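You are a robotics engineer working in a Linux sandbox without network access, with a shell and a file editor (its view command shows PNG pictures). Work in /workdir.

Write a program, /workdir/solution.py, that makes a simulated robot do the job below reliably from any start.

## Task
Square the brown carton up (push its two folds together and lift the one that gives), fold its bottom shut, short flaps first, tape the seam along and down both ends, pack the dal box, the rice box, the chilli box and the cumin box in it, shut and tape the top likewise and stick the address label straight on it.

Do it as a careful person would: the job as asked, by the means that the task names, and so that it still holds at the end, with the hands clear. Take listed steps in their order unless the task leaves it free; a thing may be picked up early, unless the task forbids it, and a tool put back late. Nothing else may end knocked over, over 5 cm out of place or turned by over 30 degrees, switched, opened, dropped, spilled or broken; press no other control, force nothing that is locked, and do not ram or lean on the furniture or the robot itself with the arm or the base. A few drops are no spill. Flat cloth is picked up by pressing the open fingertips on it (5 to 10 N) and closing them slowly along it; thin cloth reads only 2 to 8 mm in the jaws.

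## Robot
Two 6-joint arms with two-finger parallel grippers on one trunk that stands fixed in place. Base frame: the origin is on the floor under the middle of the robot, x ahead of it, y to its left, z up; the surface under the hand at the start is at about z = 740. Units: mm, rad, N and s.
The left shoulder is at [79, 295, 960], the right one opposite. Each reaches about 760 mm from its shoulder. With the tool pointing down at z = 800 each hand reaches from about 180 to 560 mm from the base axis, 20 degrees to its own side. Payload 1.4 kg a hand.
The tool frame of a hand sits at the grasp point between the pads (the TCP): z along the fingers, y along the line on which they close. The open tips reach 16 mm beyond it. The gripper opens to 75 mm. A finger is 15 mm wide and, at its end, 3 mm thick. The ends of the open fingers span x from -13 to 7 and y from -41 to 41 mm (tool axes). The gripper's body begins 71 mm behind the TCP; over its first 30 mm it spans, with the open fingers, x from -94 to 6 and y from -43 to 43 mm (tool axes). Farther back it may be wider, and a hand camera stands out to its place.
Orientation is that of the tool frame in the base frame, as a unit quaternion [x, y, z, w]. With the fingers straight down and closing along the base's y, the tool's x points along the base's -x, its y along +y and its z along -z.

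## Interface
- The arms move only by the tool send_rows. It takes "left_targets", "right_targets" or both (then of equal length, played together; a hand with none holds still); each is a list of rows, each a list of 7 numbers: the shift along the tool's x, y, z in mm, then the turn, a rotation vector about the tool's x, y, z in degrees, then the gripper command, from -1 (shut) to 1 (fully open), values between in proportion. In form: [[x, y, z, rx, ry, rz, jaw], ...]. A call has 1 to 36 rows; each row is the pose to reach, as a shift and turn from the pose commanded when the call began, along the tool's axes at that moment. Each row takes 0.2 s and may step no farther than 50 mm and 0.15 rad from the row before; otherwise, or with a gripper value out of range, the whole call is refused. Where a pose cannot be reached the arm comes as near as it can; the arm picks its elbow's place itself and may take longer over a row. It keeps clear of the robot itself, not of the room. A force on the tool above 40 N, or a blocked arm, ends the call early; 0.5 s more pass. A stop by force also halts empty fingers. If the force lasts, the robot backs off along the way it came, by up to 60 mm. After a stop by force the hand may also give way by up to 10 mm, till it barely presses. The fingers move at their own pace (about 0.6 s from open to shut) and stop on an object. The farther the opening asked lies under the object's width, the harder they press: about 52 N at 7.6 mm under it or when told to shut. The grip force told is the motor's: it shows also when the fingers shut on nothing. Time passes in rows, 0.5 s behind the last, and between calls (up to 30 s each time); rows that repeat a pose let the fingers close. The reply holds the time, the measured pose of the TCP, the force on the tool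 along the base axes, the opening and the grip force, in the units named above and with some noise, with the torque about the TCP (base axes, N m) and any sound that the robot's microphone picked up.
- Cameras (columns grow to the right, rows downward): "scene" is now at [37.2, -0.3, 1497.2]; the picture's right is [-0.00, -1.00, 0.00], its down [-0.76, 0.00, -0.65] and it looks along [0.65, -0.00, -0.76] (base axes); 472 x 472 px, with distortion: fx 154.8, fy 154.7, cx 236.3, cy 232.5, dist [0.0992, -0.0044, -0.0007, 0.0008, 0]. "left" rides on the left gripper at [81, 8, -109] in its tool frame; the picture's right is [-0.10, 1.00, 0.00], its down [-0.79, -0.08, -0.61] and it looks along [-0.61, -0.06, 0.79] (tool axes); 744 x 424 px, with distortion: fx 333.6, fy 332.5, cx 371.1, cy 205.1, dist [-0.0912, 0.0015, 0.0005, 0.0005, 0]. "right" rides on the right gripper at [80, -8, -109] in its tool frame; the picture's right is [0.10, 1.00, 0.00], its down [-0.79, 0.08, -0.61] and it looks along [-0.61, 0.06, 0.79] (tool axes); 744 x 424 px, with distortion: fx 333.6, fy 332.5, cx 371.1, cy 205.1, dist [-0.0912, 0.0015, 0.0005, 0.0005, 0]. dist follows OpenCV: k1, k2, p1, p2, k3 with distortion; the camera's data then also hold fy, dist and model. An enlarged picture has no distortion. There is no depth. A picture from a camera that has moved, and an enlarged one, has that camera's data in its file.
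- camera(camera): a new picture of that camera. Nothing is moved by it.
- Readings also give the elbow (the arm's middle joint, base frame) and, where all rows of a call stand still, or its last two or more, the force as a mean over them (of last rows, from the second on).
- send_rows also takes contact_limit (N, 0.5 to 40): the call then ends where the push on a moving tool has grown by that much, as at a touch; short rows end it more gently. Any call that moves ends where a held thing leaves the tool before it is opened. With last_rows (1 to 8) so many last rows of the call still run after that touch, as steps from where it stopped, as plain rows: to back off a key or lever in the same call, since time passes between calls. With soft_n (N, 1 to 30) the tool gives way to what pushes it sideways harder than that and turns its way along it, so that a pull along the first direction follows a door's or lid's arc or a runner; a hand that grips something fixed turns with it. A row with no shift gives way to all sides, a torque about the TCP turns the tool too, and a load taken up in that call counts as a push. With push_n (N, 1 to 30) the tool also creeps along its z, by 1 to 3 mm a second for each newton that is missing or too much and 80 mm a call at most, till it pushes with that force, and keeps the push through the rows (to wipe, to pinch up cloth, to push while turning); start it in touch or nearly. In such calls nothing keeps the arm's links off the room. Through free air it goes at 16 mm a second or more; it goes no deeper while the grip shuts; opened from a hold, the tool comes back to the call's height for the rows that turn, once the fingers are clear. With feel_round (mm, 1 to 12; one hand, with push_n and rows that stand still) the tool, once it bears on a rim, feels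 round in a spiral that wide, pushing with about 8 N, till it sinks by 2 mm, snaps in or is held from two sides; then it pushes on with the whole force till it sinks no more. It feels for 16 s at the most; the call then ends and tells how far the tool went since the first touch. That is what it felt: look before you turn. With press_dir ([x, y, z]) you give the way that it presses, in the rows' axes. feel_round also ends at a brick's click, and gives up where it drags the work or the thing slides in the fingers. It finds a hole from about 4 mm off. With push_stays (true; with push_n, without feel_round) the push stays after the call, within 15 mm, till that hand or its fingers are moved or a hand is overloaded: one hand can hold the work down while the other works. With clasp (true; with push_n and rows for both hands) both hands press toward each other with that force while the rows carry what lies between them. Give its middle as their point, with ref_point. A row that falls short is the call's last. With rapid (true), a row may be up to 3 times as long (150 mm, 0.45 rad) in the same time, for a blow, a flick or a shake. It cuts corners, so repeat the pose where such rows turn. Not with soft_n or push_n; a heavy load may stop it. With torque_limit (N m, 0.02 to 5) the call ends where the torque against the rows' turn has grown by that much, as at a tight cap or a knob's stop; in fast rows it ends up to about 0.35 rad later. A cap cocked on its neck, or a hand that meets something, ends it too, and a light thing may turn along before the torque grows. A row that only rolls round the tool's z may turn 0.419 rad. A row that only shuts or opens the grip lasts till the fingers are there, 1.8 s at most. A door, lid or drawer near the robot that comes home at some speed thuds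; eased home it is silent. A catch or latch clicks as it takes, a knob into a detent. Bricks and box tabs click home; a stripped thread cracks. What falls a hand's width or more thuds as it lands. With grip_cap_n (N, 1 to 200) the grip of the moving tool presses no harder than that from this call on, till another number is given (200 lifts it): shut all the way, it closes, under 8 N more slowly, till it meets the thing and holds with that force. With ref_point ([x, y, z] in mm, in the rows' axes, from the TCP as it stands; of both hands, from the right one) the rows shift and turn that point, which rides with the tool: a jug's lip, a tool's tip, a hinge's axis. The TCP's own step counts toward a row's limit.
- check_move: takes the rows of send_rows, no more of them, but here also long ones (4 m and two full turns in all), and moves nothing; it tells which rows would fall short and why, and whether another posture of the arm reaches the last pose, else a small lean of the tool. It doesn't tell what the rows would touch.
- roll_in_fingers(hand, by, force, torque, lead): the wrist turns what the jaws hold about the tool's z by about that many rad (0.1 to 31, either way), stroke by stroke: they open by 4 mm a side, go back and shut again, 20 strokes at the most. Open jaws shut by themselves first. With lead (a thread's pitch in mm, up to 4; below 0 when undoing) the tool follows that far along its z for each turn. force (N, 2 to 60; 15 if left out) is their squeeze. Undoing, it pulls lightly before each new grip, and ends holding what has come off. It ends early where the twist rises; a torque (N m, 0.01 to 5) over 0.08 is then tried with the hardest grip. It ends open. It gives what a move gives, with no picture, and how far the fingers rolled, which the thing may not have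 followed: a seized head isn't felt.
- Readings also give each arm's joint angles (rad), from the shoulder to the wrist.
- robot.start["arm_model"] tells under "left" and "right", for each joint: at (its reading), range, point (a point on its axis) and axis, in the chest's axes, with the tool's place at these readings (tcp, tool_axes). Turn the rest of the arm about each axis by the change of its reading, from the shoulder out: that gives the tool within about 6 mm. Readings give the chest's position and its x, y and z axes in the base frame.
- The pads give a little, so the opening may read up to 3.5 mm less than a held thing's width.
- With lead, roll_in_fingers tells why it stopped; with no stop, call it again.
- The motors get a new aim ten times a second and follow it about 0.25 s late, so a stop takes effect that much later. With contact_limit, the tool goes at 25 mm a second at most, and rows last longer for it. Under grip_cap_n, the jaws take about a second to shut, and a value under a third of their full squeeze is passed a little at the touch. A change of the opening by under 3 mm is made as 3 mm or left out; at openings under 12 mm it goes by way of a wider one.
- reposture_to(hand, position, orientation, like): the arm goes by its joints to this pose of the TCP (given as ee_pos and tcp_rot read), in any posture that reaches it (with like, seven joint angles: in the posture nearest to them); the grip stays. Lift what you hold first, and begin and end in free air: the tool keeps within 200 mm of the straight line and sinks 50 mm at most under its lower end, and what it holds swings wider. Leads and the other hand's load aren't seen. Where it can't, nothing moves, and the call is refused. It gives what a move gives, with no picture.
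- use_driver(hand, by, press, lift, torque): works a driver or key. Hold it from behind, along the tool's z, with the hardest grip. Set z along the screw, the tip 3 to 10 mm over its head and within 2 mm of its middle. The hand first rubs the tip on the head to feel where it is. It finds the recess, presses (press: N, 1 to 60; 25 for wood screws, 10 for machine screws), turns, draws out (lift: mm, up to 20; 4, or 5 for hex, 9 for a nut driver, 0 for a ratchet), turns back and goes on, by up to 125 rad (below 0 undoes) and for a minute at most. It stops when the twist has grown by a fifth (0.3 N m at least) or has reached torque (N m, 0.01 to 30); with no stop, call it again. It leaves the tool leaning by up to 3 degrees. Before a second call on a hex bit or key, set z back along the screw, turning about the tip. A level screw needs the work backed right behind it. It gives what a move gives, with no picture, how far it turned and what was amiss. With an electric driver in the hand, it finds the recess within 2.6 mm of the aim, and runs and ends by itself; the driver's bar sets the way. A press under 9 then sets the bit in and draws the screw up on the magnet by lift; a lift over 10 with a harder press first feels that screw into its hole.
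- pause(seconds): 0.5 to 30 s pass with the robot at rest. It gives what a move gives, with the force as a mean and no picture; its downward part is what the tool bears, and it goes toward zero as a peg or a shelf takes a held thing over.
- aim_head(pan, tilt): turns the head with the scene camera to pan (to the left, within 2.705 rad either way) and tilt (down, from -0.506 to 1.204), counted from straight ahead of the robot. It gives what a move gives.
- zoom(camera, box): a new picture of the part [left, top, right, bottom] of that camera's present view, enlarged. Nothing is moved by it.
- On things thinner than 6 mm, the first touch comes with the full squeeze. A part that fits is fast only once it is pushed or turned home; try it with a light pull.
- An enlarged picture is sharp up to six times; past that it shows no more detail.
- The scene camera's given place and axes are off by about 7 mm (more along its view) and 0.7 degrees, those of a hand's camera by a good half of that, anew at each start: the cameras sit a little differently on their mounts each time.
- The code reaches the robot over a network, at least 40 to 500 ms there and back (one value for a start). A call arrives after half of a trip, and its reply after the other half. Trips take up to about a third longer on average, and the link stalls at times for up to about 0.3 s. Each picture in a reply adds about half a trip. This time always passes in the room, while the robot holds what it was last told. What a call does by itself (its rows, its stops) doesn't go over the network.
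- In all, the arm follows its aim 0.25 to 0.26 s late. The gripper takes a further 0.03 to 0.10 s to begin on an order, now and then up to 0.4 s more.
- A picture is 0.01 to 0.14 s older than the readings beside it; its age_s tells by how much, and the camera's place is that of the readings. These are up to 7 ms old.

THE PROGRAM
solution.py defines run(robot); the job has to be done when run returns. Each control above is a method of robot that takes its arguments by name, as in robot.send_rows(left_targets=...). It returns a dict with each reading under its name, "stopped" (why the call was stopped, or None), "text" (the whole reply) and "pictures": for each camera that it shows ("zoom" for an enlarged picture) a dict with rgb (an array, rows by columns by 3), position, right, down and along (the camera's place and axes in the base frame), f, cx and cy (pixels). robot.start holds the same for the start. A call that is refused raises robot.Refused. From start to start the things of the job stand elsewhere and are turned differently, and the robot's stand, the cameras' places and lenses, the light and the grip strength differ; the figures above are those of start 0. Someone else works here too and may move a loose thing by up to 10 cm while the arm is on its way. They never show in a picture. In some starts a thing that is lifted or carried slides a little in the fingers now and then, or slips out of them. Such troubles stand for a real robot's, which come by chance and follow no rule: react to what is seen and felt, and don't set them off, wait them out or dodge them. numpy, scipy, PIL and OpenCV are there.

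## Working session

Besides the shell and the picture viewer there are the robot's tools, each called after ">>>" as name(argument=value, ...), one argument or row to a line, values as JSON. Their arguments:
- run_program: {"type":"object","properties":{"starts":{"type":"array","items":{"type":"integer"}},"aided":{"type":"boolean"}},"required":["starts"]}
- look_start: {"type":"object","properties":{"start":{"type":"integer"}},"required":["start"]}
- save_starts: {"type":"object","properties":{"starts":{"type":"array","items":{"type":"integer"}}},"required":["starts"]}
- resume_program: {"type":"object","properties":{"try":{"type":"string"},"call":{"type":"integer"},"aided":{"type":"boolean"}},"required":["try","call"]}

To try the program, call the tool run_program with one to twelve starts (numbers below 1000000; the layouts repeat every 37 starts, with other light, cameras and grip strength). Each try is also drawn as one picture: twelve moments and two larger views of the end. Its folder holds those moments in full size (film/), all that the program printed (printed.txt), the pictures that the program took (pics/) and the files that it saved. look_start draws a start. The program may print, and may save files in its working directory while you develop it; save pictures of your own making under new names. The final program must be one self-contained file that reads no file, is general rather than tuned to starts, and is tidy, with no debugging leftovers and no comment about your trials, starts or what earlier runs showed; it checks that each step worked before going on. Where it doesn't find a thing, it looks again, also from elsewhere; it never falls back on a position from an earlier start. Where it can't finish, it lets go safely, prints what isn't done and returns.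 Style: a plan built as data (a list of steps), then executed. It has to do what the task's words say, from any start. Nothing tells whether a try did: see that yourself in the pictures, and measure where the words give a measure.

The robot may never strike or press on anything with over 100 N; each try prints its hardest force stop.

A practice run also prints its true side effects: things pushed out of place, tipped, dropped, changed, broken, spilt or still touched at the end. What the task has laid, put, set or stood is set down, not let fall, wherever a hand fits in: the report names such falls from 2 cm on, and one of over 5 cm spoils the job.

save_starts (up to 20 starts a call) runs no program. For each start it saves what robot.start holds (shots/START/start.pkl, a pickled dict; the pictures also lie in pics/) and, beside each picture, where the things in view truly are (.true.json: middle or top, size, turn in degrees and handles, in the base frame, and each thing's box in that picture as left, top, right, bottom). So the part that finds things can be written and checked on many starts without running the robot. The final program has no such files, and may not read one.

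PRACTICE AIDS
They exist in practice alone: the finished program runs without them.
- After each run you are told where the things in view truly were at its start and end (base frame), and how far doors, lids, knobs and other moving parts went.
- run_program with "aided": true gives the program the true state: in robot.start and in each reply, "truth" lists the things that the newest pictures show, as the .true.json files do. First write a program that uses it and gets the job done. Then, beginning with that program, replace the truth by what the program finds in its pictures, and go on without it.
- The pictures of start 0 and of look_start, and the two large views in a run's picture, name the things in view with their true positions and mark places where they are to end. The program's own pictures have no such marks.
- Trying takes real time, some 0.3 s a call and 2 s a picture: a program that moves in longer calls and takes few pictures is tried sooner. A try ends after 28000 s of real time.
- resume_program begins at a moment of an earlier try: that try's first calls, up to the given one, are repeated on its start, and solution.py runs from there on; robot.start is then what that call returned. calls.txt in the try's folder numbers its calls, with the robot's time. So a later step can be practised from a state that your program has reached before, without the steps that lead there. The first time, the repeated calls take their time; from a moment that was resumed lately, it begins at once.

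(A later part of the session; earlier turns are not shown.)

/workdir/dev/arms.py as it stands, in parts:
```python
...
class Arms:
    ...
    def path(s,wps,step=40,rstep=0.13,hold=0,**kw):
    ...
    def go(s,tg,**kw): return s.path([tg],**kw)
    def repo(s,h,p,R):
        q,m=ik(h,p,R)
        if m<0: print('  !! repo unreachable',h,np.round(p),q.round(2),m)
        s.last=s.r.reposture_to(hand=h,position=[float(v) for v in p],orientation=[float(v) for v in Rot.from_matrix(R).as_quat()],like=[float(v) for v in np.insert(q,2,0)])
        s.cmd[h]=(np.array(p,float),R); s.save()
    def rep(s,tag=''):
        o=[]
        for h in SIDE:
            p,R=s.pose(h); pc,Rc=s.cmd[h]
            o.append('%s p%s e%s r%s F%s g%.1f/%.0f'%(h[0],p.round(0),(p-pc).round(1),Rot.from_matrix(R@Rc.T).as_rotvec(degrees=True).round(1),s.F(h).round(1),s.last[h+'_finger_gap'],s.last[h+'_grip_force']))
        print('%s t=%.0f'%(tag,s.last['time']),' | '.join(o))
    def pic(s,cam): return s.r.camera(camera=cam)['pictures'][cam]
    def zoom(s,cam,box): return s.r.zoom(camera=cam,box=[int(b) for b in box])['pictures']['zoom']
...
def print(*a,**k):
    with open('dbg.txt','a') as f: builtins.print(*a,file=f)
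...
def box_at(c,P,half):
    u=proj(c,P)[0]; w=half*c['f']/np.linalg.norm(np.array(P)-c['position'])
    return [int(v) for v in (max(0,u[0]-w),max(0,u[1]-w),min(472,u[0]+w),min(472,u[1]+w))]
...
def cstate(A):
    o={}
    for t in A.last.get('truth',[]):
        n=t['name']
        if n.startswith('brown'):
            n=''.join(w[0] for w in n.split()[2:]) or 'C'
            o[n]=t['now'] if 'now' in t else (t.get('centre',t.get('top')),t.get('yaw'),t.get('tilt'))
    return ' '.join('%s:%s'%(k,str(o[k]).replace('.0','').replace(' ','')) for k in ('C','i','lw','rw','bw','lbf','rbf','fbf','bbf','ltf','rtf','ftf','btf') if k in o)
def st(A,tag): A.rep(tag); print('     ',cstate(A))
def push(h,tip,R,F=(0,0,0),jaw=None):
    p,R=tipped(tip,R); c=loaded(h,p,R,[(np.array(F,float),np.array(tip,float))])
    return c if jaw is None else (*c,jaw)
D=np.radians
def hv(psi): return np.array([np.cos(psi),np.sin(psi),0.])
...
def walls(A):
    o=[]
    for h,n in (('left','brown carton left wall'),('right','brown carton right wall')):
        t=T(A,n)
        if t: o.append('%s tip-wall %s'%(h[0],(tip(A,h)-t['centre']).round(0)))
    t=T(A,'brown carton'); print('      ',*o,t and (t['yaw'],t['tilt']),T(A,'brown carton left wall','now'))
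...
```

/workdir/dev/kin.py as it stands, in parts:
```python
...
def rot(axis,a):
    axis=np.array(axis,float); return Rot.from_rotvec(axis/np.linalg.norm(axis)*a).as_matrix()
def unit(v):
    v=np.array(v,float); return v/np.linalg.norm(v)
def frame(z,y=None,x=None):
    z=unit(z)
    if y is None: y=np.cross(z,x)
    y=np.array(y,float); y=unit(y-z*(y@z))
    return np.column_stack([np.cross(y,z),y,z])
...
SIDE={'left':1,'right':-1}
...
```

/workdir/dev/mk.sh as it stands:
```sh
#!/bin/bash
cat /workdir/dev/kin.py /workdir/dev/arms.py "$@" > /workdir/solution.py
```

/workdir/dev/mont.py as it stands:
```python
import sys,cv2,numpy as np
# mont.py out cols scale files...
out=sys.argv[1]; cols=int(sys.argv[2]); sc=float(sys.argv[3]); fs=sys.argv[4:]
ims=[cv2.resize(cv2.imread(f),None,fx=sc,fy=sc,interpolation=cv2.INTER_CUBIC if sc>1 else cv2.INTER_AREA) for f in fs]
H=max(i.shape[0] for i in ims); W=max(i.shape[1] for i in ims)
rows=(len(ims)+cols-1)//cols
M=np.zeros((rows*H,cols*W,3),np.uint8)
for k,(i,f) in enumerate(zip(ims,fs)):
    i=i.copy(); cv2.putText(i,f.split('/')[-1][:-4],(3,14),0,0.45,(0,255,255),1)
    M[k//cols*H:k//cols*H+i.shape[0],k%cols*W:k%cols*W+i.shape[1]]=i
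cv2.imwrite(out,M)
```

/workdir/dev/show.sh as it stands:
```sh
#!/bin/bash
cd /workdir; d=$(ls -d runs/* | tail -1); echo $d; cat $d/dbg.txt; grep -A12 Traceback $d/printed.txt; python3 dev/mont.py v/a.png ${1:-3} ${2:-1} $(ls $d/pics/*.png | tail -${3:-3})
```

```bash
cd /workdir; cat >> dev/arms.py <<'E'
def spit(C,psi,roll,F,out=0,lean=((0.07,0.1),(0.07,0.1)),jaw=(-1,0.9),w=0.5):
    e=hv(psi); f=hv(psi-np.pi/2); o={}
    for (h,s),l,j in zip(SIDE.items(),lean,jaw):
        z=unit(-s*e+l[0]*f-l[1]*Z); R=rot(z,-s*D(roll))@frame(z,x=f)
        o[h]=push(h,C+s*e*(122+out),R,-s*e*F+Z*w,j)
    return o
E
cat > dev/e11.py <<'E'
def run(robot):
    A=Arms(robot); BOX=A.mem['BOX']; C,psi=np.array([446,97,0.]),D(79); P=lambda z,dy=0:C*[1,1,0]+[0,dy,z]
    L=((0.45,0.2),(0.07,0.12))
    s=spit(P(900),psi,25,0,50,L); A.repo('right',*s['right'][:2]); A.repo('left',*s['left'][:2]); A.go(s); A.go(spit(P(830),psi,25,0,40,L))
    A.path([spit(P(830),psi,25,0,10,L),spit(P(830),psi,25,2,0,L)],step=8,hold=1)
    C,psi=np.array([470,0,0.]),D(90); L=((0.1,0.1),(0.1,0.1))
    A.go(spit(P(830),psi,25,3,0,L,w=0),step=12,hold=1); A.zoom('scene',BOX); A.rep('moved'); walls(A); print(cstate(A))
    A.go(spit(P(830),psi,25,0,15,L,w=0),step=12,hold=1); A.zoom('scene',BOX); A.rep('free'); walls(A); print(cstate(A))
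    A.go(spit(P(832),psi,25,0,5,L,w=0),step=8,hold=1)
    A.go(spit(P(832),psi,25,10,0,L),step=8,hold=1); A.rep('clasp'); walls(A)
    A.go(spit(P(920),psi,25,10,0,L),step=12,hold=1); A.rep('up'); walls(A)
    for r in (28,35,50,70,90,115):
        A.go(spit(P(920),psi,r,10,0,L),step=12,rstep=0.08,hold=1); A.rep('r%d'%r); walls(A)
        if r in (50,115): A.zoom('scene',BOX)
E
dev/mk.sh dev/e11.py; python3 dev/dry.py 027_start16 24
```

```text
  !! repo unreachable left [479. 282. 904.] [-0.36  0.76  1.66  1.34  0.22  2.86] -0.7999566879978839
  !! unreachable left 0 1 [479. 282. 904.] [-0.36  0.76  1.66  1.34  0.22  2.86] -0.8
  !! unreachable left 1 2 [477. 272. 834.] [-0.34  0.89  1.74  1.04  0.2   2.95] -0.89
  !! unreachable right 1 2 [415. -78. 834.] [ 0.27  0.83  2.57 -1.6   0.54 -1.35] -0.07
  !! unreachable left 1 7 [474. 258. 834.] [-0.3   0.83  1.84  0.84  0.19  3.12] -1.06
  !! unreachable right 0 7 [416. -70. 834.] [ 0.29  0.83  2.55 -1.6   0.56 -1.34] -0.07
  !! unreachable left 0 10 [466. 217. 834.] [-0.2   0.73  2.05  0.34  0.16 -2.75] -0.69
  !! unreachable right 0 10 [425. -45. 837.] [ 0.35  0.84  2.47 -1.56  0.58 -1.32] -0.02
  !! unreachable left 1 3 [471. 153. 830.] [-0.03  0.76  2.16 -0.35  0.12 -2.13] -0.07
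  !! unreachable right 1 3 [ 471. -153.  830.] [-0.03  0.76  2.16 -0.35  0.12 -2.13] -0.07
dry ok 21 s
```

```bash
cd /workdir; cat > dev/e11.py <<'E'
def run(robot):
    A=Arms(robot); BOX=A.mem['BOX']; C,psi=np.array([446,97,0.]),D(79); P=lambda z,dy=0:C*[1,1,0]+[0,dy,z]
    L=((0.7,0.4),(0.07,0.2)); r0=60
    s=spit(P(900),psi,r0,0,50,L); A.repo('right',*s['right'][:2]); A.repo('left',*s['left'][:2]); A.go(s); A.go(spit(P(830),psi,r0,0,40,L))
    A.path([spit(P(830),psi,r0,0,10,L),spit(P(830),psi,r0,2,0,L)],step=8,hold=1)
    C,psi=np.array([470,0,0.]),D(90); L=((0.4,0.3),(0.12,0.12))
    A.go(spit(P(830),psi,r0,3,0,L,w=0),step=12,hold=1); A.zoom('scene',BOX); A.rep('moved'); walls(A); print(cstate(A)); L=((0.12,0.09),(0.12,0.09))
    A.go(spit(P(830),psi,25,0,15,L,w=0),step=12,hold=1); A.zoom('scene',BOX); A.rep('free'); walls(A); print(cstate(A))
    A.go(spit(P(832),psi,25,0,5,L,w=0),step=8,hold=1)
    A.go(spit(P(832),psi,25,10,0,L),step=8,hold=1); A.rep('clasp'); walls(A)
    A.go(spit(P(920),psi,25,10,0,L),step=12,hold=1); A.rep('up'); walls(A)
    for r in (28,35,50,70,90,115):
        A.go(spit(P(920),psi,r,10,0,L),step=12,rstep=0.08,hold=1); A.rep('r%d'%r); walls(A)
        if r in (50,115): A.zoom('scene',BOX)
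E
dev/mk.sh dev/e11.py; python3 dev/dry.py 027_start16 24
```

```text
dry ok 22 s
```

>>> resume_program(
  try="027_start16",
  call=24,
  aided=true,
)

```text
start 16: the program ran to its end; ended at 89 s after 20 calls; force stops 0; side effects: kit carton right is still touched; kit carton left is still touched; picture: runs/035_start16/film.png
truly, at the start (base frame, mm): dal box middle [372.0, 427.0, 773.0], turned 86.0 degrees; brown carton inside top [401.0, 131.0, 828.0], turned -102.0 degrees; rice box middle [542.0, 328.0, 773.0], turned 105.0 degrees; chilli box middle [669.0, 252.0, 770.0], turned -30.0 degrees; cumin box middle [648.0, 404.0, 770.0], turned -69.0 degrees; address label middle [752.0, -316.0, 815.0], turned -53.0 degrees; brown carton back bottom flap middle [319.0, -26.0, 752.0], turned to 0.0 degrees (shut 90.0, open 0.0); brown carton back wall middle [411.0, -45.0, 752.0], turned to 178.0 degrees (shut 90.0, open 0.0); brown carton left bottom flap middle [364.0, 174.0, 749.0], turned to 0.0 degrees (shut 90.0, open 0.0); brown carton front bottom flap middle [353.0, 141.0, 742.0], turned to 0.0 degrees (shut 90.0, open 0.0); brown carton left wall middle [452.0, 156.0, 749.0], turned to 2.0 degrees (shut 90.0, open 0.0); brown carton back top flap middle [503.0, -63.0, 752.0], turned to 0.0 degrees (shut 90.0, open 0.0); brown carton left top flap middle [540.0, 138.0, 749.0], turned to 0.0 degrees (shut 90.0, open 0.0); brown carton front top flap middle [537.0, 103.0, 742.0], turned to 0.0 degrees (shut 90.0, open 0.0); red tape gun middle [477.0, -354.0, 769.0], turned 3.0 degrees
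truly, at the end (base frame, mm): brown carton middle [374.0, 15.0, 928.0], turned -86.0 degrees; dal box middle [374.0, 440.0, 773.0], turned 89.0 degrees; brown carton inside top [461.0, 24.0, 972.0], turned -86.0 degrees; rice box middle [474.0, 516.0, 773.0], turned 95.0 degrees; chilli box middle [669.0, 252.0, 770.0], turned -30.0 degrees; cumin box middle [648.0, 404.0, 770.0], turned -69.0 degrees; address label middle [752.0, -316.0, 815.0], turned -53.0 degrees; brown carton left wall middle [451.0, 124.0, 922.0], turned to 77.5 degrees (shut 90.0, open 0.0); brown carton right wall middle [469.0, -118.0, 935.0], turned to 77.5 degrees (shut 90.0, open 0.0); brown carton right top flap middle [469.0, -123.0, 845.0], turned to -0.0 degrees (shut 90.0, open 0.0); brown carton left bottom flap middle [452.0, 129.0, 1012.0], turned to 0.0 degrees (shut 90.0, open 0.0); brown carton left top flap middle [451.0, 119.0, 833.0], turned to 0.0 degrees (shut 90.0, open 0.0); brown carton right bottom flap middle [469.0, -114.0, 1025.0], turned to -0.0 degrees (shut 90.0, open 0.0); brown carton back wall middle [546.0, -9.0, 929.0], turned to 102.5 degrees (shut 90.0, open 0.0); brown carton back top flap middle [546.0, -14.0, 835.0], turned to 0.0 degrees (shut 90.0, open 0.0); brown carton front bottom flap middle [375.0, 20.0, 1022.0], turned to 0.0 degrees (shut 90.0, open 0.0)
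truly, parts that move: brown carton back bottom flap turns from 90 (shut) to 0 (open) degrees: 0 at the start, 0 to 0 on the way, 0 at the end; brown carton back wall turns from 90 (shut) to 0 (open) degrees: 178 at the start, 87.6 to 178 on the way, 102.5 at the end; brown carton left bottom flap turns from 90 (shut) to 0 (open) degrees: 0 at the start, 0 to 0 on the way, 0 at the end; brown carton front bottom flap turns from 90 (shut) to 0 (open) degrees: 0 at the start, 0 to 0 on the way, 0 at the end; brown carton left wall turns from 90 (shut) to 0 (open) degrees: 2 at the start, 2 to 92.4 on the way, 77.5 at the end; brown carton back top flap turns from 90 (shut) to 0 (open) degrees: 0 at the start, 0 to 0 on the way, 0 at the end; brown carton left top flap turns from 90 (shut) to 0 (open) degrees: 0 at the start, 0 to 0 on the way, 0 at the end; brown carton front top flap turns from 90 (shut) to 0 (open) degrees: 0 at the start, 0 to 0.1 on the way, 0.1 at the end
```

```bash
cd /workdir; dev/show.sh 4 0.8 4
```

```text
runs/035_start16
restored 53.6 54.0
moved t=66 l p[465. 136. 835.] e[ 4.7  8.9 -0.5] r[ 0.8 -0.5  1.9] F[-1.8  3.   1.4] g0.0/39 | r p[ 470. -138.  829.] e[ 5.5 -7.6 -2.5] r[-1.2 -0.1 -2.1] F[-0.1 -0.9  0. ] g71.4/0
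       l tip-wall [-0. -6.  7.] r tip-wall [ 1. -5.  5.] (-90.0, 0) 74.5
C:([469,28,742],-90,0) lw:74.5 rw:74.5 bw:105.5 lbf:0 rbf:-0 fbf:0 bbf:0 ltf:0 rtf:-0 btf:0
free t=69 l p[471. 152. 832.] e[ 0.2 -1.   1.9] r[ 0.1 -0.3  0.3] F[-0.6 -0.8 -0.7] g0.0/38 | r p[ 470. -152.  830.] e[-0.5  1.5 -0.2] r[-0.2 -0.2  0.1] F[-0.4 -1.5  0.8] g71.4/0
       l tip-wall [3. 7. 5.] r tip-wall [  9. -21.   4.] (-92.0, 0) 75.9
C:([464,28,742],-92,0) lw:75.9 rw:75.9 bw:104.1 lbf:0 rbf:-0 fbf:0 ltf:0 rtf:-0 ftf:0 btf:0
clasp t=73 l p[468. 133. 837.] e[14.  19.7 -4.2] r[1.2 0.5 4.7] F[-1.2  7.2 -0.1] g0.0/38 | r p[ 469. -135.  839.] e[ 15.7 -21.4  -2.4] r[-1.5 -0.1 -5.1] F[-0.9 -8.4  0.7] g71.4/0
       l tip-wall [ 1. -7.  8.] r tip-wall [10.  1. 10.] (-91.0, 0) 92.4
up t=76 l p[464. 133. 918.] e[ 10.9  19.3 -11. ] r[1.4 1.8 4.8] F[-0.8  7.6 -1.6] g0.0/38 | r p[ 468. -135.  920.] e[ 14.1 -21.8  -9.2] r[-1.8  0.8 -5.7] F[ 1.6 -8.1 -1.5] g71.4/0
       l tip-wall [ 2. -7.  8.] r tip-wall [11.  1. 11.] (-91.0, 1) 92.2
r28 t=77 l p[465. 133. 919.] e[11.5 19.5 -9.7] r[1.4 1.2 4.8] F[-1.   6.5 -0.3] g0.0/39 | r p[ 469. -135.  920.] e[ 15.3 -21.7  -8.8] r[-1.8  0.6 -5.6] F[ 1.6 -7.  -1.5] g71.4/0
       l tip-wall [ 3. -6.  9.] r tip-wall [11.  1.  9.] (-91.0, 4) 91.8
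r35 t=79 l p[466. 133. 921.] e[13.  19.6 -7.4] r[1.4 0.7 4.8] F[ 0.5  7.8 -0.1] g0.0/39 | r p[ 468. -135.  918.] e[ 15.4 -21.7 -10.3] r[-2.3  0.4 -5.2] F[ 0.2 -6.7 -1.2] g71.4/0
       l tip-wall [ 4. -6.  8.] r tip-wall [12.  1.  8.] (-91.0, 11) 92.1
r50 t=81 l p[465. 133. 921.] e[12.3 19.1 -7.2] r[1.2 1.  4.8] F[ 0.6  8.3 -0.9] g0.0/38 | r p[ 470. -135.  921.] e[ 17.3 -21.7  -7. ] r[-2.   0.  -5.7] F[ 0.4 -8.1 -0.2] g71.4/0
       l tip-wall [ 7. -7.  8.] r tip-wall [12.  1.  3.] (-90.0, 25) 86.9
r70 t=83 l p[463. 133. 921.] e[10.8 18.6 -5.4] r[1.8 0.3 3.8] F[-1.7  6.6 -0.4] g0.0/38 | r p[ 469. -135.  920.] e[ 16.4 -20.6  -6.5] r[-2.2 -0.5 -5.7] F[ 0.  -8.3 -0.7] g71.4/0
       l tip-wall [10. -7.  6.] r tip-wall [11.  1. -3.] (-89.0, 45) 82.8
r90 t=85 l p[462. 133. 920.] e[10.  17.8 -5.6] r[1.3 0.5 3.8] F[-1.3  6.1  0.5] g0.0/38 | r p[ 467. -135.  920.] e[ 14.7 -20.   -5.2] r[-2.  -0.3 -5.1] F[-0.8 -6.9 -0.8] g71.4/0
       l tip-wall [12. -7.  3.] r tip-wall [ 7.  0. -8.] (-88.0, 65) 79.7
r115 t=88 l p[461. 132. 919.] e[ 8.4 16.  -5.1] r[1.  0.4 3.6] F[-2.5  6.4 -0.8] g0.0/38 | r p[ 467. -134.  921.] e[ 14.3 -18.3  -3.2] r[-1.6 -0.8 -4.3] F[-1.4 -7.  -0.1] g71.4/0
       l tip-wall [13. -8. -1.] r tip-wall [  1.  -1. -13.] (-86.0, 90) 77.5
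```

View /workdir/v/a.png

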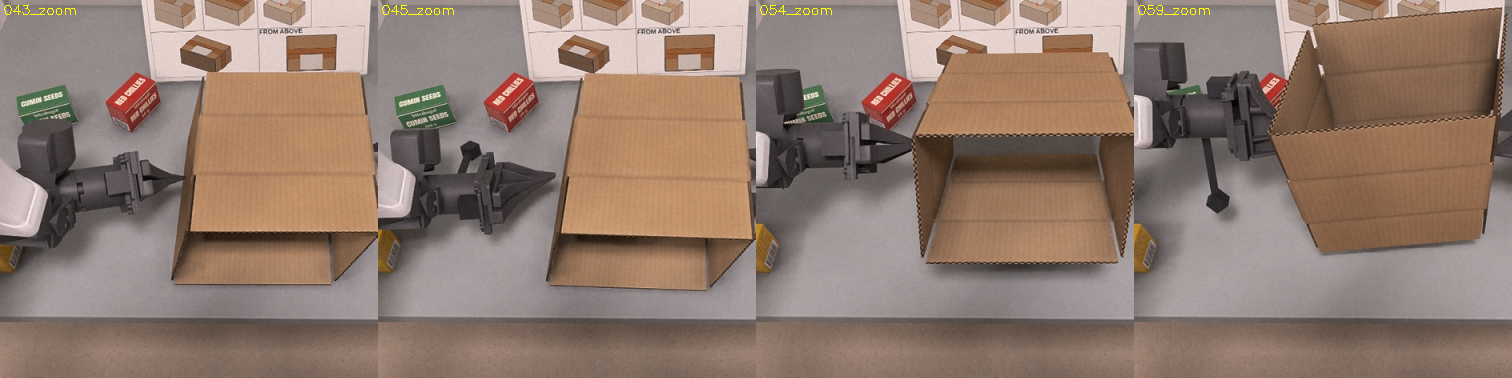

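```bash
cd /workdir
tail -2 runs/035_start16/calls.txt; cat >> dev/arms.py <<'E'
def shortf(C,psi,zh,ang,r=60,lift=0,F=0,fw=0.3,jaw=-1,hs=SIDE):
    e=hv(psi); f=hv(psi-np.pi/2); o={}; a=D(ang); pit=D(np.interp(ang,[0,60,90,150],[12,15,25,65]))
    for h in hs:
        s=SIDE[h]; u=-s*e*np.sin(a)+Z*np.cos(a); n=s*e*np.cos(a)+Z*np.sin(a)
        z=unit(-s*e*np.cos(pit)-Z*np.sin(pit)+fw*f)
        o[h]=push(h,C*[1,1,0]+s*e*118+Z*zh+u*r+n*(6+lift),frame(z,y=s*f),-n*F,jaw)
    return o
E
cat > dev/e12.py <<'E'
def run(robot):
    A=Arms(robot); A.mem['BOX']=BOX=box_at(A.pic('scene'),[470,0,900],260); C,psi=np.array([470,0,0.]),D(90); P=lambda z,dx=0:C*[1,1,0]+[dx,0,z]
    L=((0.12,0.09),(0.045,0.04))
    def sp(z,F,out=0,w=0.5,dx=8):
        a,b=spit(P(z,dx),psi,115,F,out,L,w=w),spit(P(z,-dx),psi,115,F,out,L,w=w); return {'left':a['left'],'right':b['right']}
    A.zoom('scene',BOX); A.go(sp(900,10),step=8,hold=1); st(A,'sq')
    A.go(sp(872,10,w=0),step=6,hold=1); st(A,'down'); A.path([sp(872,0,w=0),sp(872,0,25,w=0)],step=8,hold=1); st(A,'free'); A.zoom('scene',BOX)
    A.go(shortf(C,psi,931,0,60,25))
    a0=0
    for a1 in (60,90,120,150):
        A.path([shortf(C,psi,931,a) for a in range(a0,a1+1,10)],step=15,hold=1); st(A,'f%d'%a1); A.zoom('scene',BOX)
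        a0=max(0,a1-80); A.path([shortf(C,psi,931,a) for a in range(a1,a0-1,-10)],step=15,hold=2); st(A,'back')
    A.zoom('scene',BOX)
E
dev/mk.sh dev/e12.py; python3 dev/dry.py 035_start16 44
```

```text
43 87.8 s send_rows
44 88.2 s zoom
  !! unreachable right 2 4 [ 448. -117.  903.] [ 0.04  0.64  1.93 -0.17  0.02 -0.39] -0.01
  !! unreachable right 0 7 [ 448. -118.  898.] [ 0.04  0.65  1.93 -0.18  0.02 -0.39] -0.01
  !! unreachable right 0 9 [ 451. -123.  872.] [ 0.03  0.72  1.94 -0.25  0.03 -0.4 ] -0.0
dry ok 29 s
```

```bash
cd /workdir; sed -i 's/(0.045,0.04))/(0.06,0.06))/' dev/e12.py; dev/mk.sh dev/e12.py; python3 dev/dry.py 035_start16 44
```

```text
dry ok 29 s
```

>>> resume_program(
  try="035_start16",
  call=44,
  aided=true,
)

```text
start 16: the program ran to its end; ended at 127 s after 20 calls; force stops 0; side effects: kit carton left bottom is still touched; kit carton right bottom is still touched; picture: runs/036_start16/film.png
truly, at the start (base frame, mm): dal box middle [372.0, 427.0, 773.0], turned 86.0 degrees; brown carton inside top [401.0, 131.0, 828.0], turned -102.0 degrees; rice box middle [542.0, 328.0, 773.0], turned 105.0 degrees; chilli box middle [669.0, 252.0, 770.0], turned -30.0 degrees; cumin box middle [648.0, 404.0, 770.0], turned -69.0 degrees; address label middle [752.0, -316.0, 815.0], turned -53.0 degrees; brown carton back bottom flap middle [319.0, -26.0, 752.0], turned to 0.0 degrees (shut 90.0, open 0.0); brown carton back wall middle [411.0, -45.0, 752.0], turned to 178.0 degrees (shut 90.0, open 0.0); brown carton left bottom flap middle [364.0, 174.0, 749.0], turned to 0.0 degrees (shut 90.0, open 0.0); brown carton front bottom flap middle [353.0, 141.0, 742.0], turned to 0.0 degrees (shut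 90.0, open 0.0); brown carton left wall middle [452.0, 156.0, 749.0], turned to 2.0 degrees (shut 90.0, open 0.0); brown carton back top flap middle [503.0, -63.0, 752.0], turned to 0.0 degrees (shut 90.0, open 0.0); brown carton left top flap middle [540.0, 138.0, 749.0], turned to 0.0 degrees (shut 90.0, open 0.0); brown carton front top flap middle [537.0, 103.0, 742.0], turned to 0.0 degrees (shut 90.0, open 0.0); red tape gun middle [477.0, -354.0, 769.0], turned 3.0 degrees
truly, at the end (base frame, mm): brown carton middle [390.0, 9.0, 876.0], turned -90.0 degrees; dal box middle [374.0, 440.0, 773.0], turned 89.0 degrees; brown carton inside top [476.0, 9.0, 921.0], turned -90.0 degrees; rice box middle [474.0, 516.0, 773.0], turned 95.0 degrees; chilli box middle [669.0, 252.0, 770.0], turned -30.0 degrees; cumin box middle [648.0, 404.0, 770.0], turned -69.0 degrees; address label middle [752.0, -316.0, 815.0], turned -53.0 degrees; brown carton right bottom flap middle [478.0, -75.0, 937.0], turned to 71.5 degrees (shut 90.0, open 0.0); brown carton left bottom flap middle [475.0, 87.0, 939.0], turned to 69.1 degrees (shut 90.0, open 0.0); brown carton right wall middle [476.0, -116.0, 876.0], turned to 87.7 degrees (shut 90.0, open 0.0); brown carton left wall middle [477.0, 128.0, 876.0], turned to 87.7 degrees (shut 90.0, open 0.0); brown carton front bottom flap middle [389.0, 9.0, 970.0], turned to -1.2 degrees (shut 90.0, open 0.0); brown carton back bottom flap middle [564.0, 2.0, 970.0], turned to -1.3 degrees (shut 90.0, open 0.0); brown carton back wall middle [563.0, 2.0, 876.0], turned to 92.3 degrees (shut 90.0, open 0.0); brown carton right top flap middle [476.0, -116.0, 787.0], turned to -0.0 degrees (shut 90.0, open 0.0); brown carton left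 top flap middle [477.0, 128.0, 787.0], turned to 0.0 degrees (shut 90.0, open 0.0)
truly, parts that move: brown carton back bottom flap turns from 90 (shut) to 0 (open) degrees: 0 at the start, -1.3 to 0 on the way, -1.3 at the end; brown carton back wall turns from 90 (shut) to 0 (open) degrees: 178 at the start, 87.6 to 178 on the way, 92.3 at the end; brown carton left bottom flap turns from 90 (shut) to 0 (open) degrees: 0 at the start, 0 to 120 on the way, 69.1 at the end; brown carton front bottom flap turns from 90 (shut) to 0 (open) degrees: 0 at the start, -1.2 to 0 on the way, -1.2 at the end; brown carton left wall turns from 90 (shut) to 0 (open) degrees: 2 at the start, 2 to 92.4 on the way, 87.7 at the end; brown carton back top flap turns from 90 (shut) to 0 (open) degrees: 0 at the start, 0 to 0.4 on the way, 0.4 at the end; brown carton left top flap turns from 90 (shut) to 0 (open) degrees: 0 at the start, 0 to 0 on the way, 0 at the end; brown carton front top flap turns from 90 (shut) to 0 (open) degrees: 0 at the start, 0 to 0.1 on the way, 0.1 at the end
```

```bash
cd /workdir; dev/show.sh 3 0.8 6
```

```text
runs/036_start16
restored 87.8 88.2
sq t=91 l p[470. 133. 901.] e[ 8.7 17.2 -3.4] r[1.  0.5 3.5] F[-1.2  6.9  0.3] g0.0/38 | r p[ 460. -135.  899.] e[ 13.2 -17.4  -5.2] r[-1.9 -0.8 -4.5] F[-1.4 -6.4 -0.7] g71.4/0
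      C:([374,10,909],-89,90) i:([461,13,953],-89,None) lw:84.4 rw:84.4 bw:95.6 lbf:0 rbf:-0 fbf:0 ltf:0 rtf:-0 btf:0
down t=94 l p[471. 132. 874.] e[10.  16.8 -0.1] r[ 0.8 -0.2  3.2] F[-0.3  7.8  0. ] g0.0/38 | r p[ 458. -135.  869.] e[ 10.9 -17.5  -5. ] r[-1.8 -0.6 -3.7] F[-0.5 -4.9 -0.4] g71.4/0
      C:([374,10,882],-91,91) i:([461,10,925],-91,None) lw:85.7 rw:85.7 bw:94.3 lbf:0 rbf:-0 fbf:0 ltf:0 rtf:-0 btf:0.2
free t=96 l p[474. 162. 872.] e[-0.4 -0.5  1.6] r[ 0.4 -0.2 -0.2] F[-1.8 -1.6  0.4] g0.0/38 | r p[ 460. -163.  871.] e[-0.3  0.   0.7] r[-0.3 -0.1 -0. ] F[-3.2  1.5  2.5] g71.4/0
      C:([376,11,876],-91,90) i:([462,10,921],-91,None) lw:85.1 rw:85.1 bw:94.9 lbf:0 rbf:-0 fbf:0 ltf:0 rtf:-0 btf:0.4
f60 t=102 l p[474.  94. 978.] e[ 9.   9.5 10.9] r[-0.  -2.3  1.7] F[-2.6  4.4  4. ] g0.0/39 | r p[479. -98. 980.] e[ 13.2 -13.2  12.2] r[-0.3 -3.1 -3.1] F[-1.  -6.5  3.4] g0.0/38
      C:([388,8,876],-91,90) i:([474,7,921],-91,None) lw:86.5 rw:86.5 bw:93.5 lbf:40.8 rbf:38.7 fbf:-0.1 bbf:0 ltf:0 rtf:-0
back t=105 l p[466. 140. 989.] e[ 0.5  0.4 -2.3] r[0.1 0.2 0.2] F[ 0.2  0.1 -1.4] g0.0/38 | r p[ 465. -139.  989.] e[-0.3  0.7 -2. ] r[-0.2  0.3 -0. ] F[ 0.1 -0.2  0.3] g0.0/37
      C:([380,9,876],-91,90) i:([466,8,921],-91,None) lw:86.7 rw:86.7 bw:93.3 lbf:19 rbf:18 fbf:-0.1 bbf:0 ltf:0 rtf:-0
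f90 t=108 l p[478.  74. 963.] e[12.9  1.  22.5] r[-1.5 -4.9  0.2] F[0.  2.1 3.6] g0.0/39 | r p[478. -78. 963.] e[13.1 -4.3 22.4] r[ 1.4 -4.6 -0.9] F[-2.1 -3.6  4.7] g0.0/38
      C:([391,8,876],-90,90) i:([478,8,921],-90,None) lw:87.2 rw:87.2 bw:92.8 lbf:65 rbf:65.7 fbf:-0.9 bbf:-1 ltf:0 rtf:-0
back t=112 l p[466. 129. 989.] e[ 0.6 -0.1 -2.8] r[0.3 0.7 0.3] F[-0.5  0.5 -1.7] g0.0/38 | r p[ 465. -129.  989.] e[-0.5  0.  -2.7] r[-0.3  0.4 -0.1] F[ 0.1 -0.7 -0.8] g0.0/39
      C:([384,10,876],-91,90) i:([471,9,921],-91,None) lw:87.2 rw:87.2 bw:92.8 lbf:33.4 rbf:33.7 fbf:-0.9 bbf:-1 ltf:0 rtf:-0
f120 t=116 l p[477.  69. 938.] e[11.4 -7.2 23. ] r[-2.8 -4.1 -1.1] F[-0.2  1.   3.1] g0.0/39 | r p[480. -67. 942.] e[14.2  8.9 27.1] r[ 3. -5.  1.] F[-0.8  0.9  3.2] g0.0/39
      C:([390,9,876],-90,90) i:([477,9,921],-90,None) lw:87.7 rw:87.7 bw:92.3 lbf:92.4 rbf:92 fbf:-1.2 bbf:-1.3 ltf:0 rtf:-0
back t=119 l p[465. 100. 978.] e[-0.3  0.8 -3.7] r[ 0.3  0.4 -0. ] F[ 0.3 -0.4 -0.7] g0.0/38 | r p[ 465. -100.  979.] e[-0.  -0.6 -2.2] r[-0.1  0.   0.1] F[ 1.2  0.5 -0.3] g0.0/38
      C:([389,9,876],-90,90) i:([476,9,921],-90,None) lw:87.7 rw:87.7 bw:92.3 lbf:49.3 rbf:49.2 fbf:-1.2 bbf:-1.3 ltf:0 rtf:-0
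f150 t=123 l p[476.  77. 914.] e[ 10.8 -15.3  19.4] r[-3.7 -3.9 -1.2] F[ 0.5 -1.8  3. ] g0.0/39 | r p[479. -73. 919.] e[13.2 18.8 24.4] r[ 4.4 -4.5  1.8] F[-0.1  2.4  3.5] g0.0/38
      C:([390,9,876],-90,90) i:([476,9,921],-90,None) lw:87.7 rw:87.7 bw:92.3 lbf:120 rbf:120.8 fbf:-1.2 bbf:-1.3 ltf:0 rtf:-0
back t=126 l p[466.  79. 959.] e[ 1.  -0.6 -0.4] r[ 0.2 -0.1 -0.1] F[ 0.7 -1.6  0.1] g0.0/39 | r p[466. -78. 958.] e[ 0.5  0.9 -0.7] r[-0.2 -0.2  0.1] F[1.5 0.1 0.1] g0.0/38
      C:([390,9,876],-90,90) i:([476,9,921],-90,None) lw:87.7 rw:87.7 bw:92.3 lbf:69.1 rbf:71.5 fbf:-1.2 bbf:-1.3 ltf:0 rtf:-0
```

View /workdir/v/a.png

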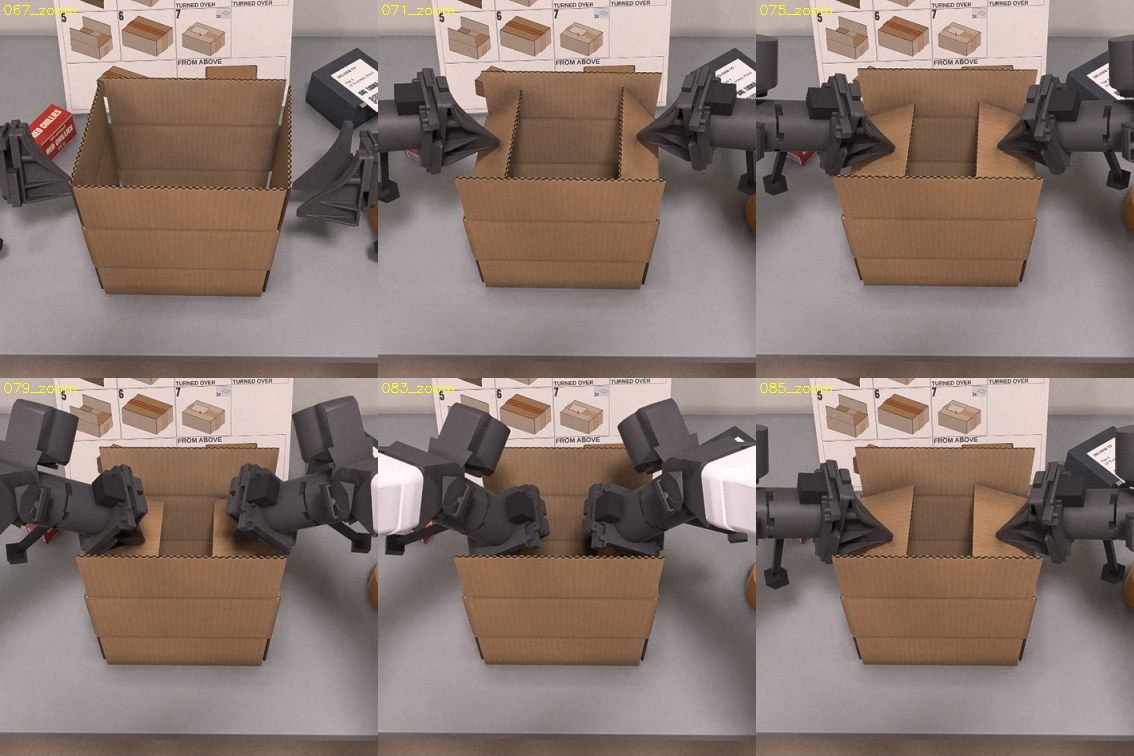

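```bash
cd /workdir
cat dev/e5.py dev/e6.py; tail -12 runs/036_start16/calls.txt
```

```text
def run(robot):
    A=Arms(robot); robot.aim_head(pan=-0.5,tilt=0.95)
    A.go({'right':([330,-250,960],DOWN)})
    c=A.pic('scene'); A.go({'right':([330,-250,961],DOWN)})
    G,yaw,_=gun_truth(A); G=np.array(G); yaw=np.radians(yaw); print(G,yaw)
    u,v=gun_axes(yaw); BOX=box_at(c,G,260)
    H=G-80*u+17*v; R=frame(-Z,x=-u)
    A.path([{'right':(H+[0,0,120],R,0.5)},{'right':(H+[0,0,60],R)}],hold=1); A.zoom('scene',BOX)
    A.go({'right':(H+[0,0,-6],R)},step=15,hold=2); A.rep('at')
    A.go({'right':(H+[0,0,-6],R,-1)},hold=3); A.rep('shut'); print(gun_truth(A))
    A.go({'right':(H+[0,0,50],R)},step=15,hold=4); A.rep('lift'); print(gun_truth(A)); A.zoom('scene',BOX)
    y2=np.radians(40); u,v=gun_axes(y2); R=frame(-Z,x=-u)
    A.go({'right':(H+[0,0,50],R)},hold=2); A.rep('turn'); print(gun_truth(A))
    A.go({'right':(H+[0,0,-6],R)},step=10,hold=2); A.rep('down'); print(gun_truth(A))
    A.go({'right':(H+[0,0,-6],R,0.5)},hold=2);A.go({'right':(H+[0,0,90],R)}); print(gun_truth(A)); A.zoom('scene',BOX)
    G,yaw,_=gun_truth(A); G=np.array(G); yaw=np.radians(yaw);u,v=gun_axes(yaw)
    H=G-55*u+17*v; R=frame(-Z,x=u)
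    A.repo('right',H+[0,0,100],R); A.rep('repo'); A.pic('right')
    A.go({'right':(H+[0,0,-6],R)},step=15,hold=2); A.rep('at');print(gun_truth(A))
    A.go({'right':(H+[0,0,-6],R,-1)},hold=3); A.rep('shut'); print(gun_truth(A))
    A.go({'right':(H+[0,0,80],R)},step=15,hold=4); A.rep('lift'); print(gun_truth(A)); A.zoom('scene',BOX)
def run(robot):
    A=Arms(robot); A.jaw['left']=1
    Rz=rot([0,0,1],np.radians(5)); C=np.array([455,3,0.]); W=lambda x,y,z:C+Rz@[x,y,z]; d=Rz@[0,1,0]
    c=A.pic('scene'); BOX=box_at(c,W(30,-170,800),160)
    g=lambda s,z,al,F=(0,0,0):{'right':gun_cmd(d,al,W(60,s,z),F)}
    def st(tag): A.rep(tag); print('     ',gun_truth(A),A.last['right_wrist_torque'])
    LB=[280,220,480,334]
    A.go(g(-240,762,10,[0,0,-18]),step=15,hold=2); st('18N')
    A.go(g(-170,762,10,[0,0,-18]),step=8,hold=2); st('s')
    A.go(g(-160,775,10),step=15,hold=2); st('up'); A.zoom('left',LB)
    A.go(g(-160,762,-15,[0,0,-10]),step=15,hold=2); st('-15'); A.zoom('left',LB)
    A.go(g(-160,762,-32,[0,0,-10]),step=15,hold=2); st('-32'); A.zoom('left',LB)
    A.go(g(-160,762,0,[0,0,-10]),step=15,hold=2); st('0')
    A.go(g(-110,762,0,[0,0,-10]),step=8,hold=2); st('s')
    A.go(g(-100,775,0),step=15,hold=2); st('up'); A.zoom('left',LB)
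    A.go(g(-100,762,0,[0,0,-10]),step=15,hold=2); st('0')
    A.go(g(-200,762,0,[0,0,-10]),step=8,hold=2); st('back'); A.zoom('left',LB)
    A.go(g(-220,780,0),step=15,hold=2); st('up'); A.zoom('left',LB)
53 102.1 s zoom
54 105.0 s send_rows
55 108.2 s send_rows
56 108.5 s zoom
57 111.9 s send_rows
58 115.5 s send_rows
59 115.9 s zoom
60 119.2 s send_rows
61 122.8 s send_rows
62 123.2 s zoom
63 126.5 s send_rows
64 127.0 s zoom
```

```bash
cd /workdir; cat >> dev/arms.py <<'E'
def longf(C,psi,zh,ang,r=65,lift=0,F=0,s0=0,jaw=-1,hs=SIDE,lean=0.12):
    e=hv(psi); f=hv(psi-np.pi/2); o={}; a=D(ang)
    for h in hs:
        s=SIDE[h]; u=s*f*np.sin(a)+Z*np.cos(a); n=-s*f*np.cos(a)+Z*np.sin(a)
        z=unit(-s*e-lean*n+0.15*f*np.sin(a)-0.05*Z)
        o[h]=push(h,C*[1,1,0]-s*f*83+s*e*s0+Z*zh+u*r+n*(14+lift),frame(z,x=-n),-n*F,jaw)
    return o
E
cat > dev/e13.py <<'E'
def run(robot):
    A=Arms(robot); BOX=A.mem['BOX']; C,psi=np.array([476,5,0.]),D(90); A.zoom('scene',BOX)
    A.path([shortf(C-[10,0,0],psi,929,a,F=np.interp(a,[90,130],[0,4])) for a in range(70,161,10)],step=15,hold=1); st(A,'f160')
    A.path([shortf(C-[10,0,0],psi,929,a) for a in range(150,39,-10)],step=20,hold=2); st(A,'back')
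    A.go(shortf(C,psi,929,10,60,50)); A.go(longf(C,psi,929,0,lift=20,s0=160)); A.go(longf(C,psi,929,0,lift=20,s0=0),hold=1); st(A,'ready'); A.zoom('scene',BOX)
    A.go(longf(C,psi,929,0),step=8); a0=0
    for a1 in (20,45,70,90):
        A.path([longf(C,psi,929,a,F=np.interp(a,[0,15],[0,4])) for a in range(a0+5,a1+1,5)],step=15,hold=1); st(A,'l%d'%a1); A.zoom('scene',BOX); a0=a1
E
dev/mk.sh dev/e13.py; python3 dev/dry.py 036_start16 64
```

```text
  !! unreachable left 11 13 [369. 181. 995.] [-0.16  0.19  2.23  1.15  0.06  2.82] -0.76
  !! unreachable right 12 13 [ 459. -164.  982.] [-0.05  1.47  0.24  2.72  0.18 -1.29] -1.18
  !! unreachable left 0 6 [360. 149. 995.] [-0.04 -0.08  2.7  -0.49  0.09 -2.13] -0.07
  !! unreachable right 0 6 [ 483. -134.  984.] [ 0.01  1.45  0.24  2.58  0.12 -1.13] -1.05
dry ok 20 s
```

```bash
cd /workdir; python3 - <<'E'
s=open('/workdir/dev/e13.py').read()
s=s.replace("A.go(longf(C,psi,929,0,lift=20,s0=160));","A.go({**longf(C,psi,929,0,lift=25,s0=150,lean=-0.3,hs=['right']),**longf(C,psi,929,0,lift=25,s0=150,lean=0.4,hs=['left'])}); A.go({**longf(C,psi,929,0,lift=30,s0=20,lean=-0.05,hs=['right']),**longf(C,psi,929,0,lift=25,s0=20,lean=0.2,hs=['left'])});")
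open('/workdir/dev/e13.py','w').write(s)
E
dev/mk.sh dev/e13.py; python3 dev/dry.py 036_start16 64
```

```text
  !! unreachable right 1 3 [579. -14. 993.] [0.21 1.42 0.24 0.39 0.11 1.09] -0.0
dry ok 21 s
```

```bash
cd /workdir; sed -i 's/lift=20,s0=0/lift=12,s0=0/; s/lift=30,s0=20/lift=22,s0=20/' dev/e13.py; dev/mk.sh dev/e13.py; python3 dev/dry.py 036_start16 64
```

```text
  !! unreachable right 1 3 [579. -12. 994.] [0.22 1.42 0.24 0.38 0.11 1.1 ] -0.0
dry ok 21 s
```

>>> resume_program(
  try="036_start16",
  call=64,
  aided=true,
)

```text
start 16: the program ran to its end; ended at 157 s after 17 calls; force stops 0; side effects: kit carton back bottom is still touched; kit carton front bottom is still touched; picture: runs/037_start16/film.png
truly, at the start (base frame, mm): dal box middle [372.0, 427.0, 773.0], turned 86.0 degrees; brown carton inside top [401.0, 131.0, 828.0], turned -102.0 degrees; rice box middle [542.0, 328.0, 773.0], turned 105.0 degrees; chilli box middle [669.0, 252.0, 770.0], turned -30.0 degrees; cumin box middle [648.0, 404.0, 770.0], turned -69.0 degrees; address label middle [752.0, -316.0, 815.0], turned -53.0 degrees; brown carton back bottom flap middle [319.0, -26.0, 752.0], turned to 0.0 degrees (shut 90.0, open 0.0); brown carton back wall middle [411.0, -45.0, 752.0], turned to 178.0 degrees (shut 90.0, open 0.0); brown carton left bottom flap middle [364.0, 174.0, 749.0], turned to 0.0 degrees (shut 90.0, open 0.0); brown carton front bottom flap middle [353.0, 141.0, 742.0], turned to 0.0 degrees (shut 90.0, open 0.0); brown carton left wall middle [452.0, 156.0, 749.0], turned to 2.0 degrees (shut 90.0, open 0.0); brown carton back top flap middle [503.0, -63.0, 752.0], turned to 0.0 degrees (shut 90.0, open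 0.0); brown carton left top flap middle [540.0, 138.0, 749.0], turned to 0.0 degrees (shut 90.0, open 0.0); brown carton front top flap middle [537.0, 103.0, 742.0], turned to 0.0 degrees (shut 90.0, open 0.0); red tape gun middle [477.0, -354.0, 769.0], turned 3.0 degrees
truly, at the end (base frame, mm): brown carton middle [395.0, 5.0, 876.0], turned -97.0 degrees; dal box middle [374.0, 440.0, 773.0], turned 89.0 degrees; brown carton inside top [481.0, -5.0, 921.0], turned -97.0 degrees; rice box middle [474.0, 516.0, 773.0], turned 95.0 degrees; chilli box middle [669.0, 252.0, 770.0], turned -30.0 degrees; cumin box middle [648.0, 404.0, 770.0], turned -69.0 degrees; address label middle [752.0, -316.0, 815.0], turned -53.0 degrees; brown carton front bottom flap middle [431.0, 1.0, 950.0], turned to 58.2 degrees (shut 90.0, open 0.0); brown carton back bottom flap middle [525.0, -6.0, 933.0], turned to 81.6 degrees (shut 90.0, open 0.0); brown carton right bottom flap middle [471.0, -81.0, 924.0], turned to 89.0 degrees (shut 90.0, open 0.0); brown carton back wall middle [568.0, -11.0, 876.0], turned to 88.6 degrees (shut 90.0, open 0.0); brown carton left bottom flap middle [492.0, 75.0, 924.0], turned to 89.5 degrees (shut 90.0, open 0.0); brown carton right wall middle [467.0, -124.0, 876.0], turned to 91.4 degrees (shut 90.0, open 0.0); brown carton left wall middle [496.0, 118.0, 876.0], turned to 91.4 degrees (shut 90.0, open 0.0); brown carton back top flap middle [567.0, -11.0, 783.0], turned to 1.7 degrees (shut 90.0, open 0.0); brown carton front top flap middle [395.0, 5.0, 783.0], turned to 0.7 degrees (shut 90.0, open 0.0)
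truly, parts that move: brown carton back bottom flap turns from 90 (shut) to 0 (open) degrees: 0 at the start, -1.3 to 81.6 on the way, 81.6 at the end; brown carton back wall turns from 90 (shut) to 0 (open) degrees: 178 at the start, 88.6 to 178 on the way, 88.6 at the end; brown carton left bottom flap turns from 90 (shut) to 0 (open) degrees: 0 at the start, 0 to 152.1 on the way, 89.5 at the end; brown carton front bottom flap turns from 90 (shut) to 0 (open) degrees: 0 at the start, -1.2 to 58.2 on the way, 58.2 at the end; brown carton left wall turns from 90 (shut) to 0 (open) degrees: 2 at the start, 2 to 91.4 on the way, 91.4 at the end; brown carton back top flap turns from 90 (shut) to 0 (open) degrees: 0 at the start, 0 to 5.7 on the way, 1.7 at the end; brown carton left top flap turns from 90 (shut) to 0 (open) degrees: 0 at the start, 0 to 0 on the way, 0 at the end; brown carton front top flap turns from 90 (shut) to 0 (open) degrees: 0 at the start, -3.2 to 2.2 on the way, 0.7 at the end
```

```bash
cd /workdir; dev/show.sh 3 0.8 6
```

```text
runs/037_start16
restored 126.5 127.0
f160 t=132 l p[461. 100. 892.] e[  6.7 -30.3  16.6] r[-5.4 -2.6 -3.1] F[ 0.3 -6.   4.5] g0.0/38 | r p[460. -88. 893.] e[ 6.2 32.7 17.5] r[ 5.9 -2.4  3.2] F[-0.3  6.   3.3] g0.0/38
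      C:([391,9,876],-90,90) i:([478,9,921],-90,None) lw:87.8 rw:87.8 bw:92.2 lbf:152.1 rbf:153 fbf:-1.2 ltf:0 rtf:-0 ftf:-0.8
back t=136 l p[460. 104. 976.] e[-1.8 -0.3 -3.6] r[0.3 0.8 0.3] F[-0.5 -0.3 -1.1] g0.0/38 | r p[462. -94. 978.] e[ 0.2  1.  -1.8] r[ 0.1  0.1 -0.1] F[ 0.4  0.1 -0.7] g0.0/38
      C:([391,9,876],-90,90) i:([477,9,921],-90,None) lw:87.7 rw:87.7 bw:92.3 lbf:82.9 rbf:83.5 fbf:-1.2 bbf:-1.3 ltf:0 rtf:-0
  !! unreachable right 1 3 [579. -12. 994.] [0.22 1.42 0.24 0.38 0.11 1.1 ] -0.0
ready t=144 l p[369.  22. 995.] e[0.7 1.2 0.5] r[-0.  -0.2  0.1] F[-0.6 -0.2  0.3] g0.0/39 | r p[580. -14. 996.] e[ 0.8 -1.9  1.9] r[ 0.1 -0.5 -0.3] F[-3.9 -1.3  0.6] g0.0/37
      C:([391,9,876],-90,90) i:([477,9,921],-90,None) lw:87.7 rw:87.7 bw:92.3 lbf:82.9 rbf:83.5 fbf:-1.2 bbf:-1.3 ftf:-0.6 btf:2
l20 t=148 l p[400.  21. 995.] e[-17.2 -10.5   5.6] r[-1.  -0.8 -5. ] F[-3.3 -0.1 -1.1] g0.0/39 | r p[ 550.  -12. 1003.] e[16.3 -5.2 11.9] r[-0.4 -4.5 -3.6] F[-1.8  0.3  1.9] g0.0/38
      C:([390,7,876],-90,90) i:([477,6,921],-90,None) lw:89 rw:89 bw:91 lbf:82.9 rbf:83.5 fbf:11.3 bbf:13.5 ftf:-0.1 btf:1.2
l45 t=151 l p[413.  15. 992.] e[-22.6 -15.5  25.1] r[-3.4 -2.5 -7.8] F[-9.9  3.9  6.7] g0.0/39 | r p[ 540.  -17. 1004.] e[32.5 -9.1 34.6] r[  1.2 -10.1  -5. ] F[9.4 0.6 6.8] g0.0/38
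      C:([390,3,876],-92,90) lw:89.8 rw:89.8 bw:90.1 lbf:83.3 rbf:83.9 fbf:21.5 bbf:23.4 ltf:0 ftf:1.7 btf:0.8
l70 t=154 l p[437.  12. 980.] e[ -9.3 -16.9  39.6] r[-4.5 -6.6 -6.6] F[-1.7 -1.4  6.9] g0.0/39 | r p[514. -18. 978.] e[25.  -6.6 37.9] r[ 1.8 -8.9 -3.1] F[ 1.9 -1.8  4.3] g0.0/39
      C:([404,4,876],-95,90) lw:90.1 rw:90.1 bw:89.9 lbf:87.9 rbf:87.7 fbf:35.2 bbf:57.5 rtf:-0 ftf:-3.2 btf:5.7
l90 t=156 l p[445.  10. 964.] e[ -3.1 -15.5  45.7] r[-4.7 -8.9 -5.6] F[-3.4 -0.5  7.9] g0.0/38 | r p[505. -15. 951.] e[20.9  1.1 35. ] r[ 2.4 -8.8 -0.6] F[5.5 0.3 2.7] g0.0/38
      C:([395,5,876],-97,90) lw:91.4 rw:91.4 bw:88.6 lbf:89.5 rbf:89 fbf:58.2 bbf:81.6 rtf:-0 ftf:0.7 btf:1.7
```

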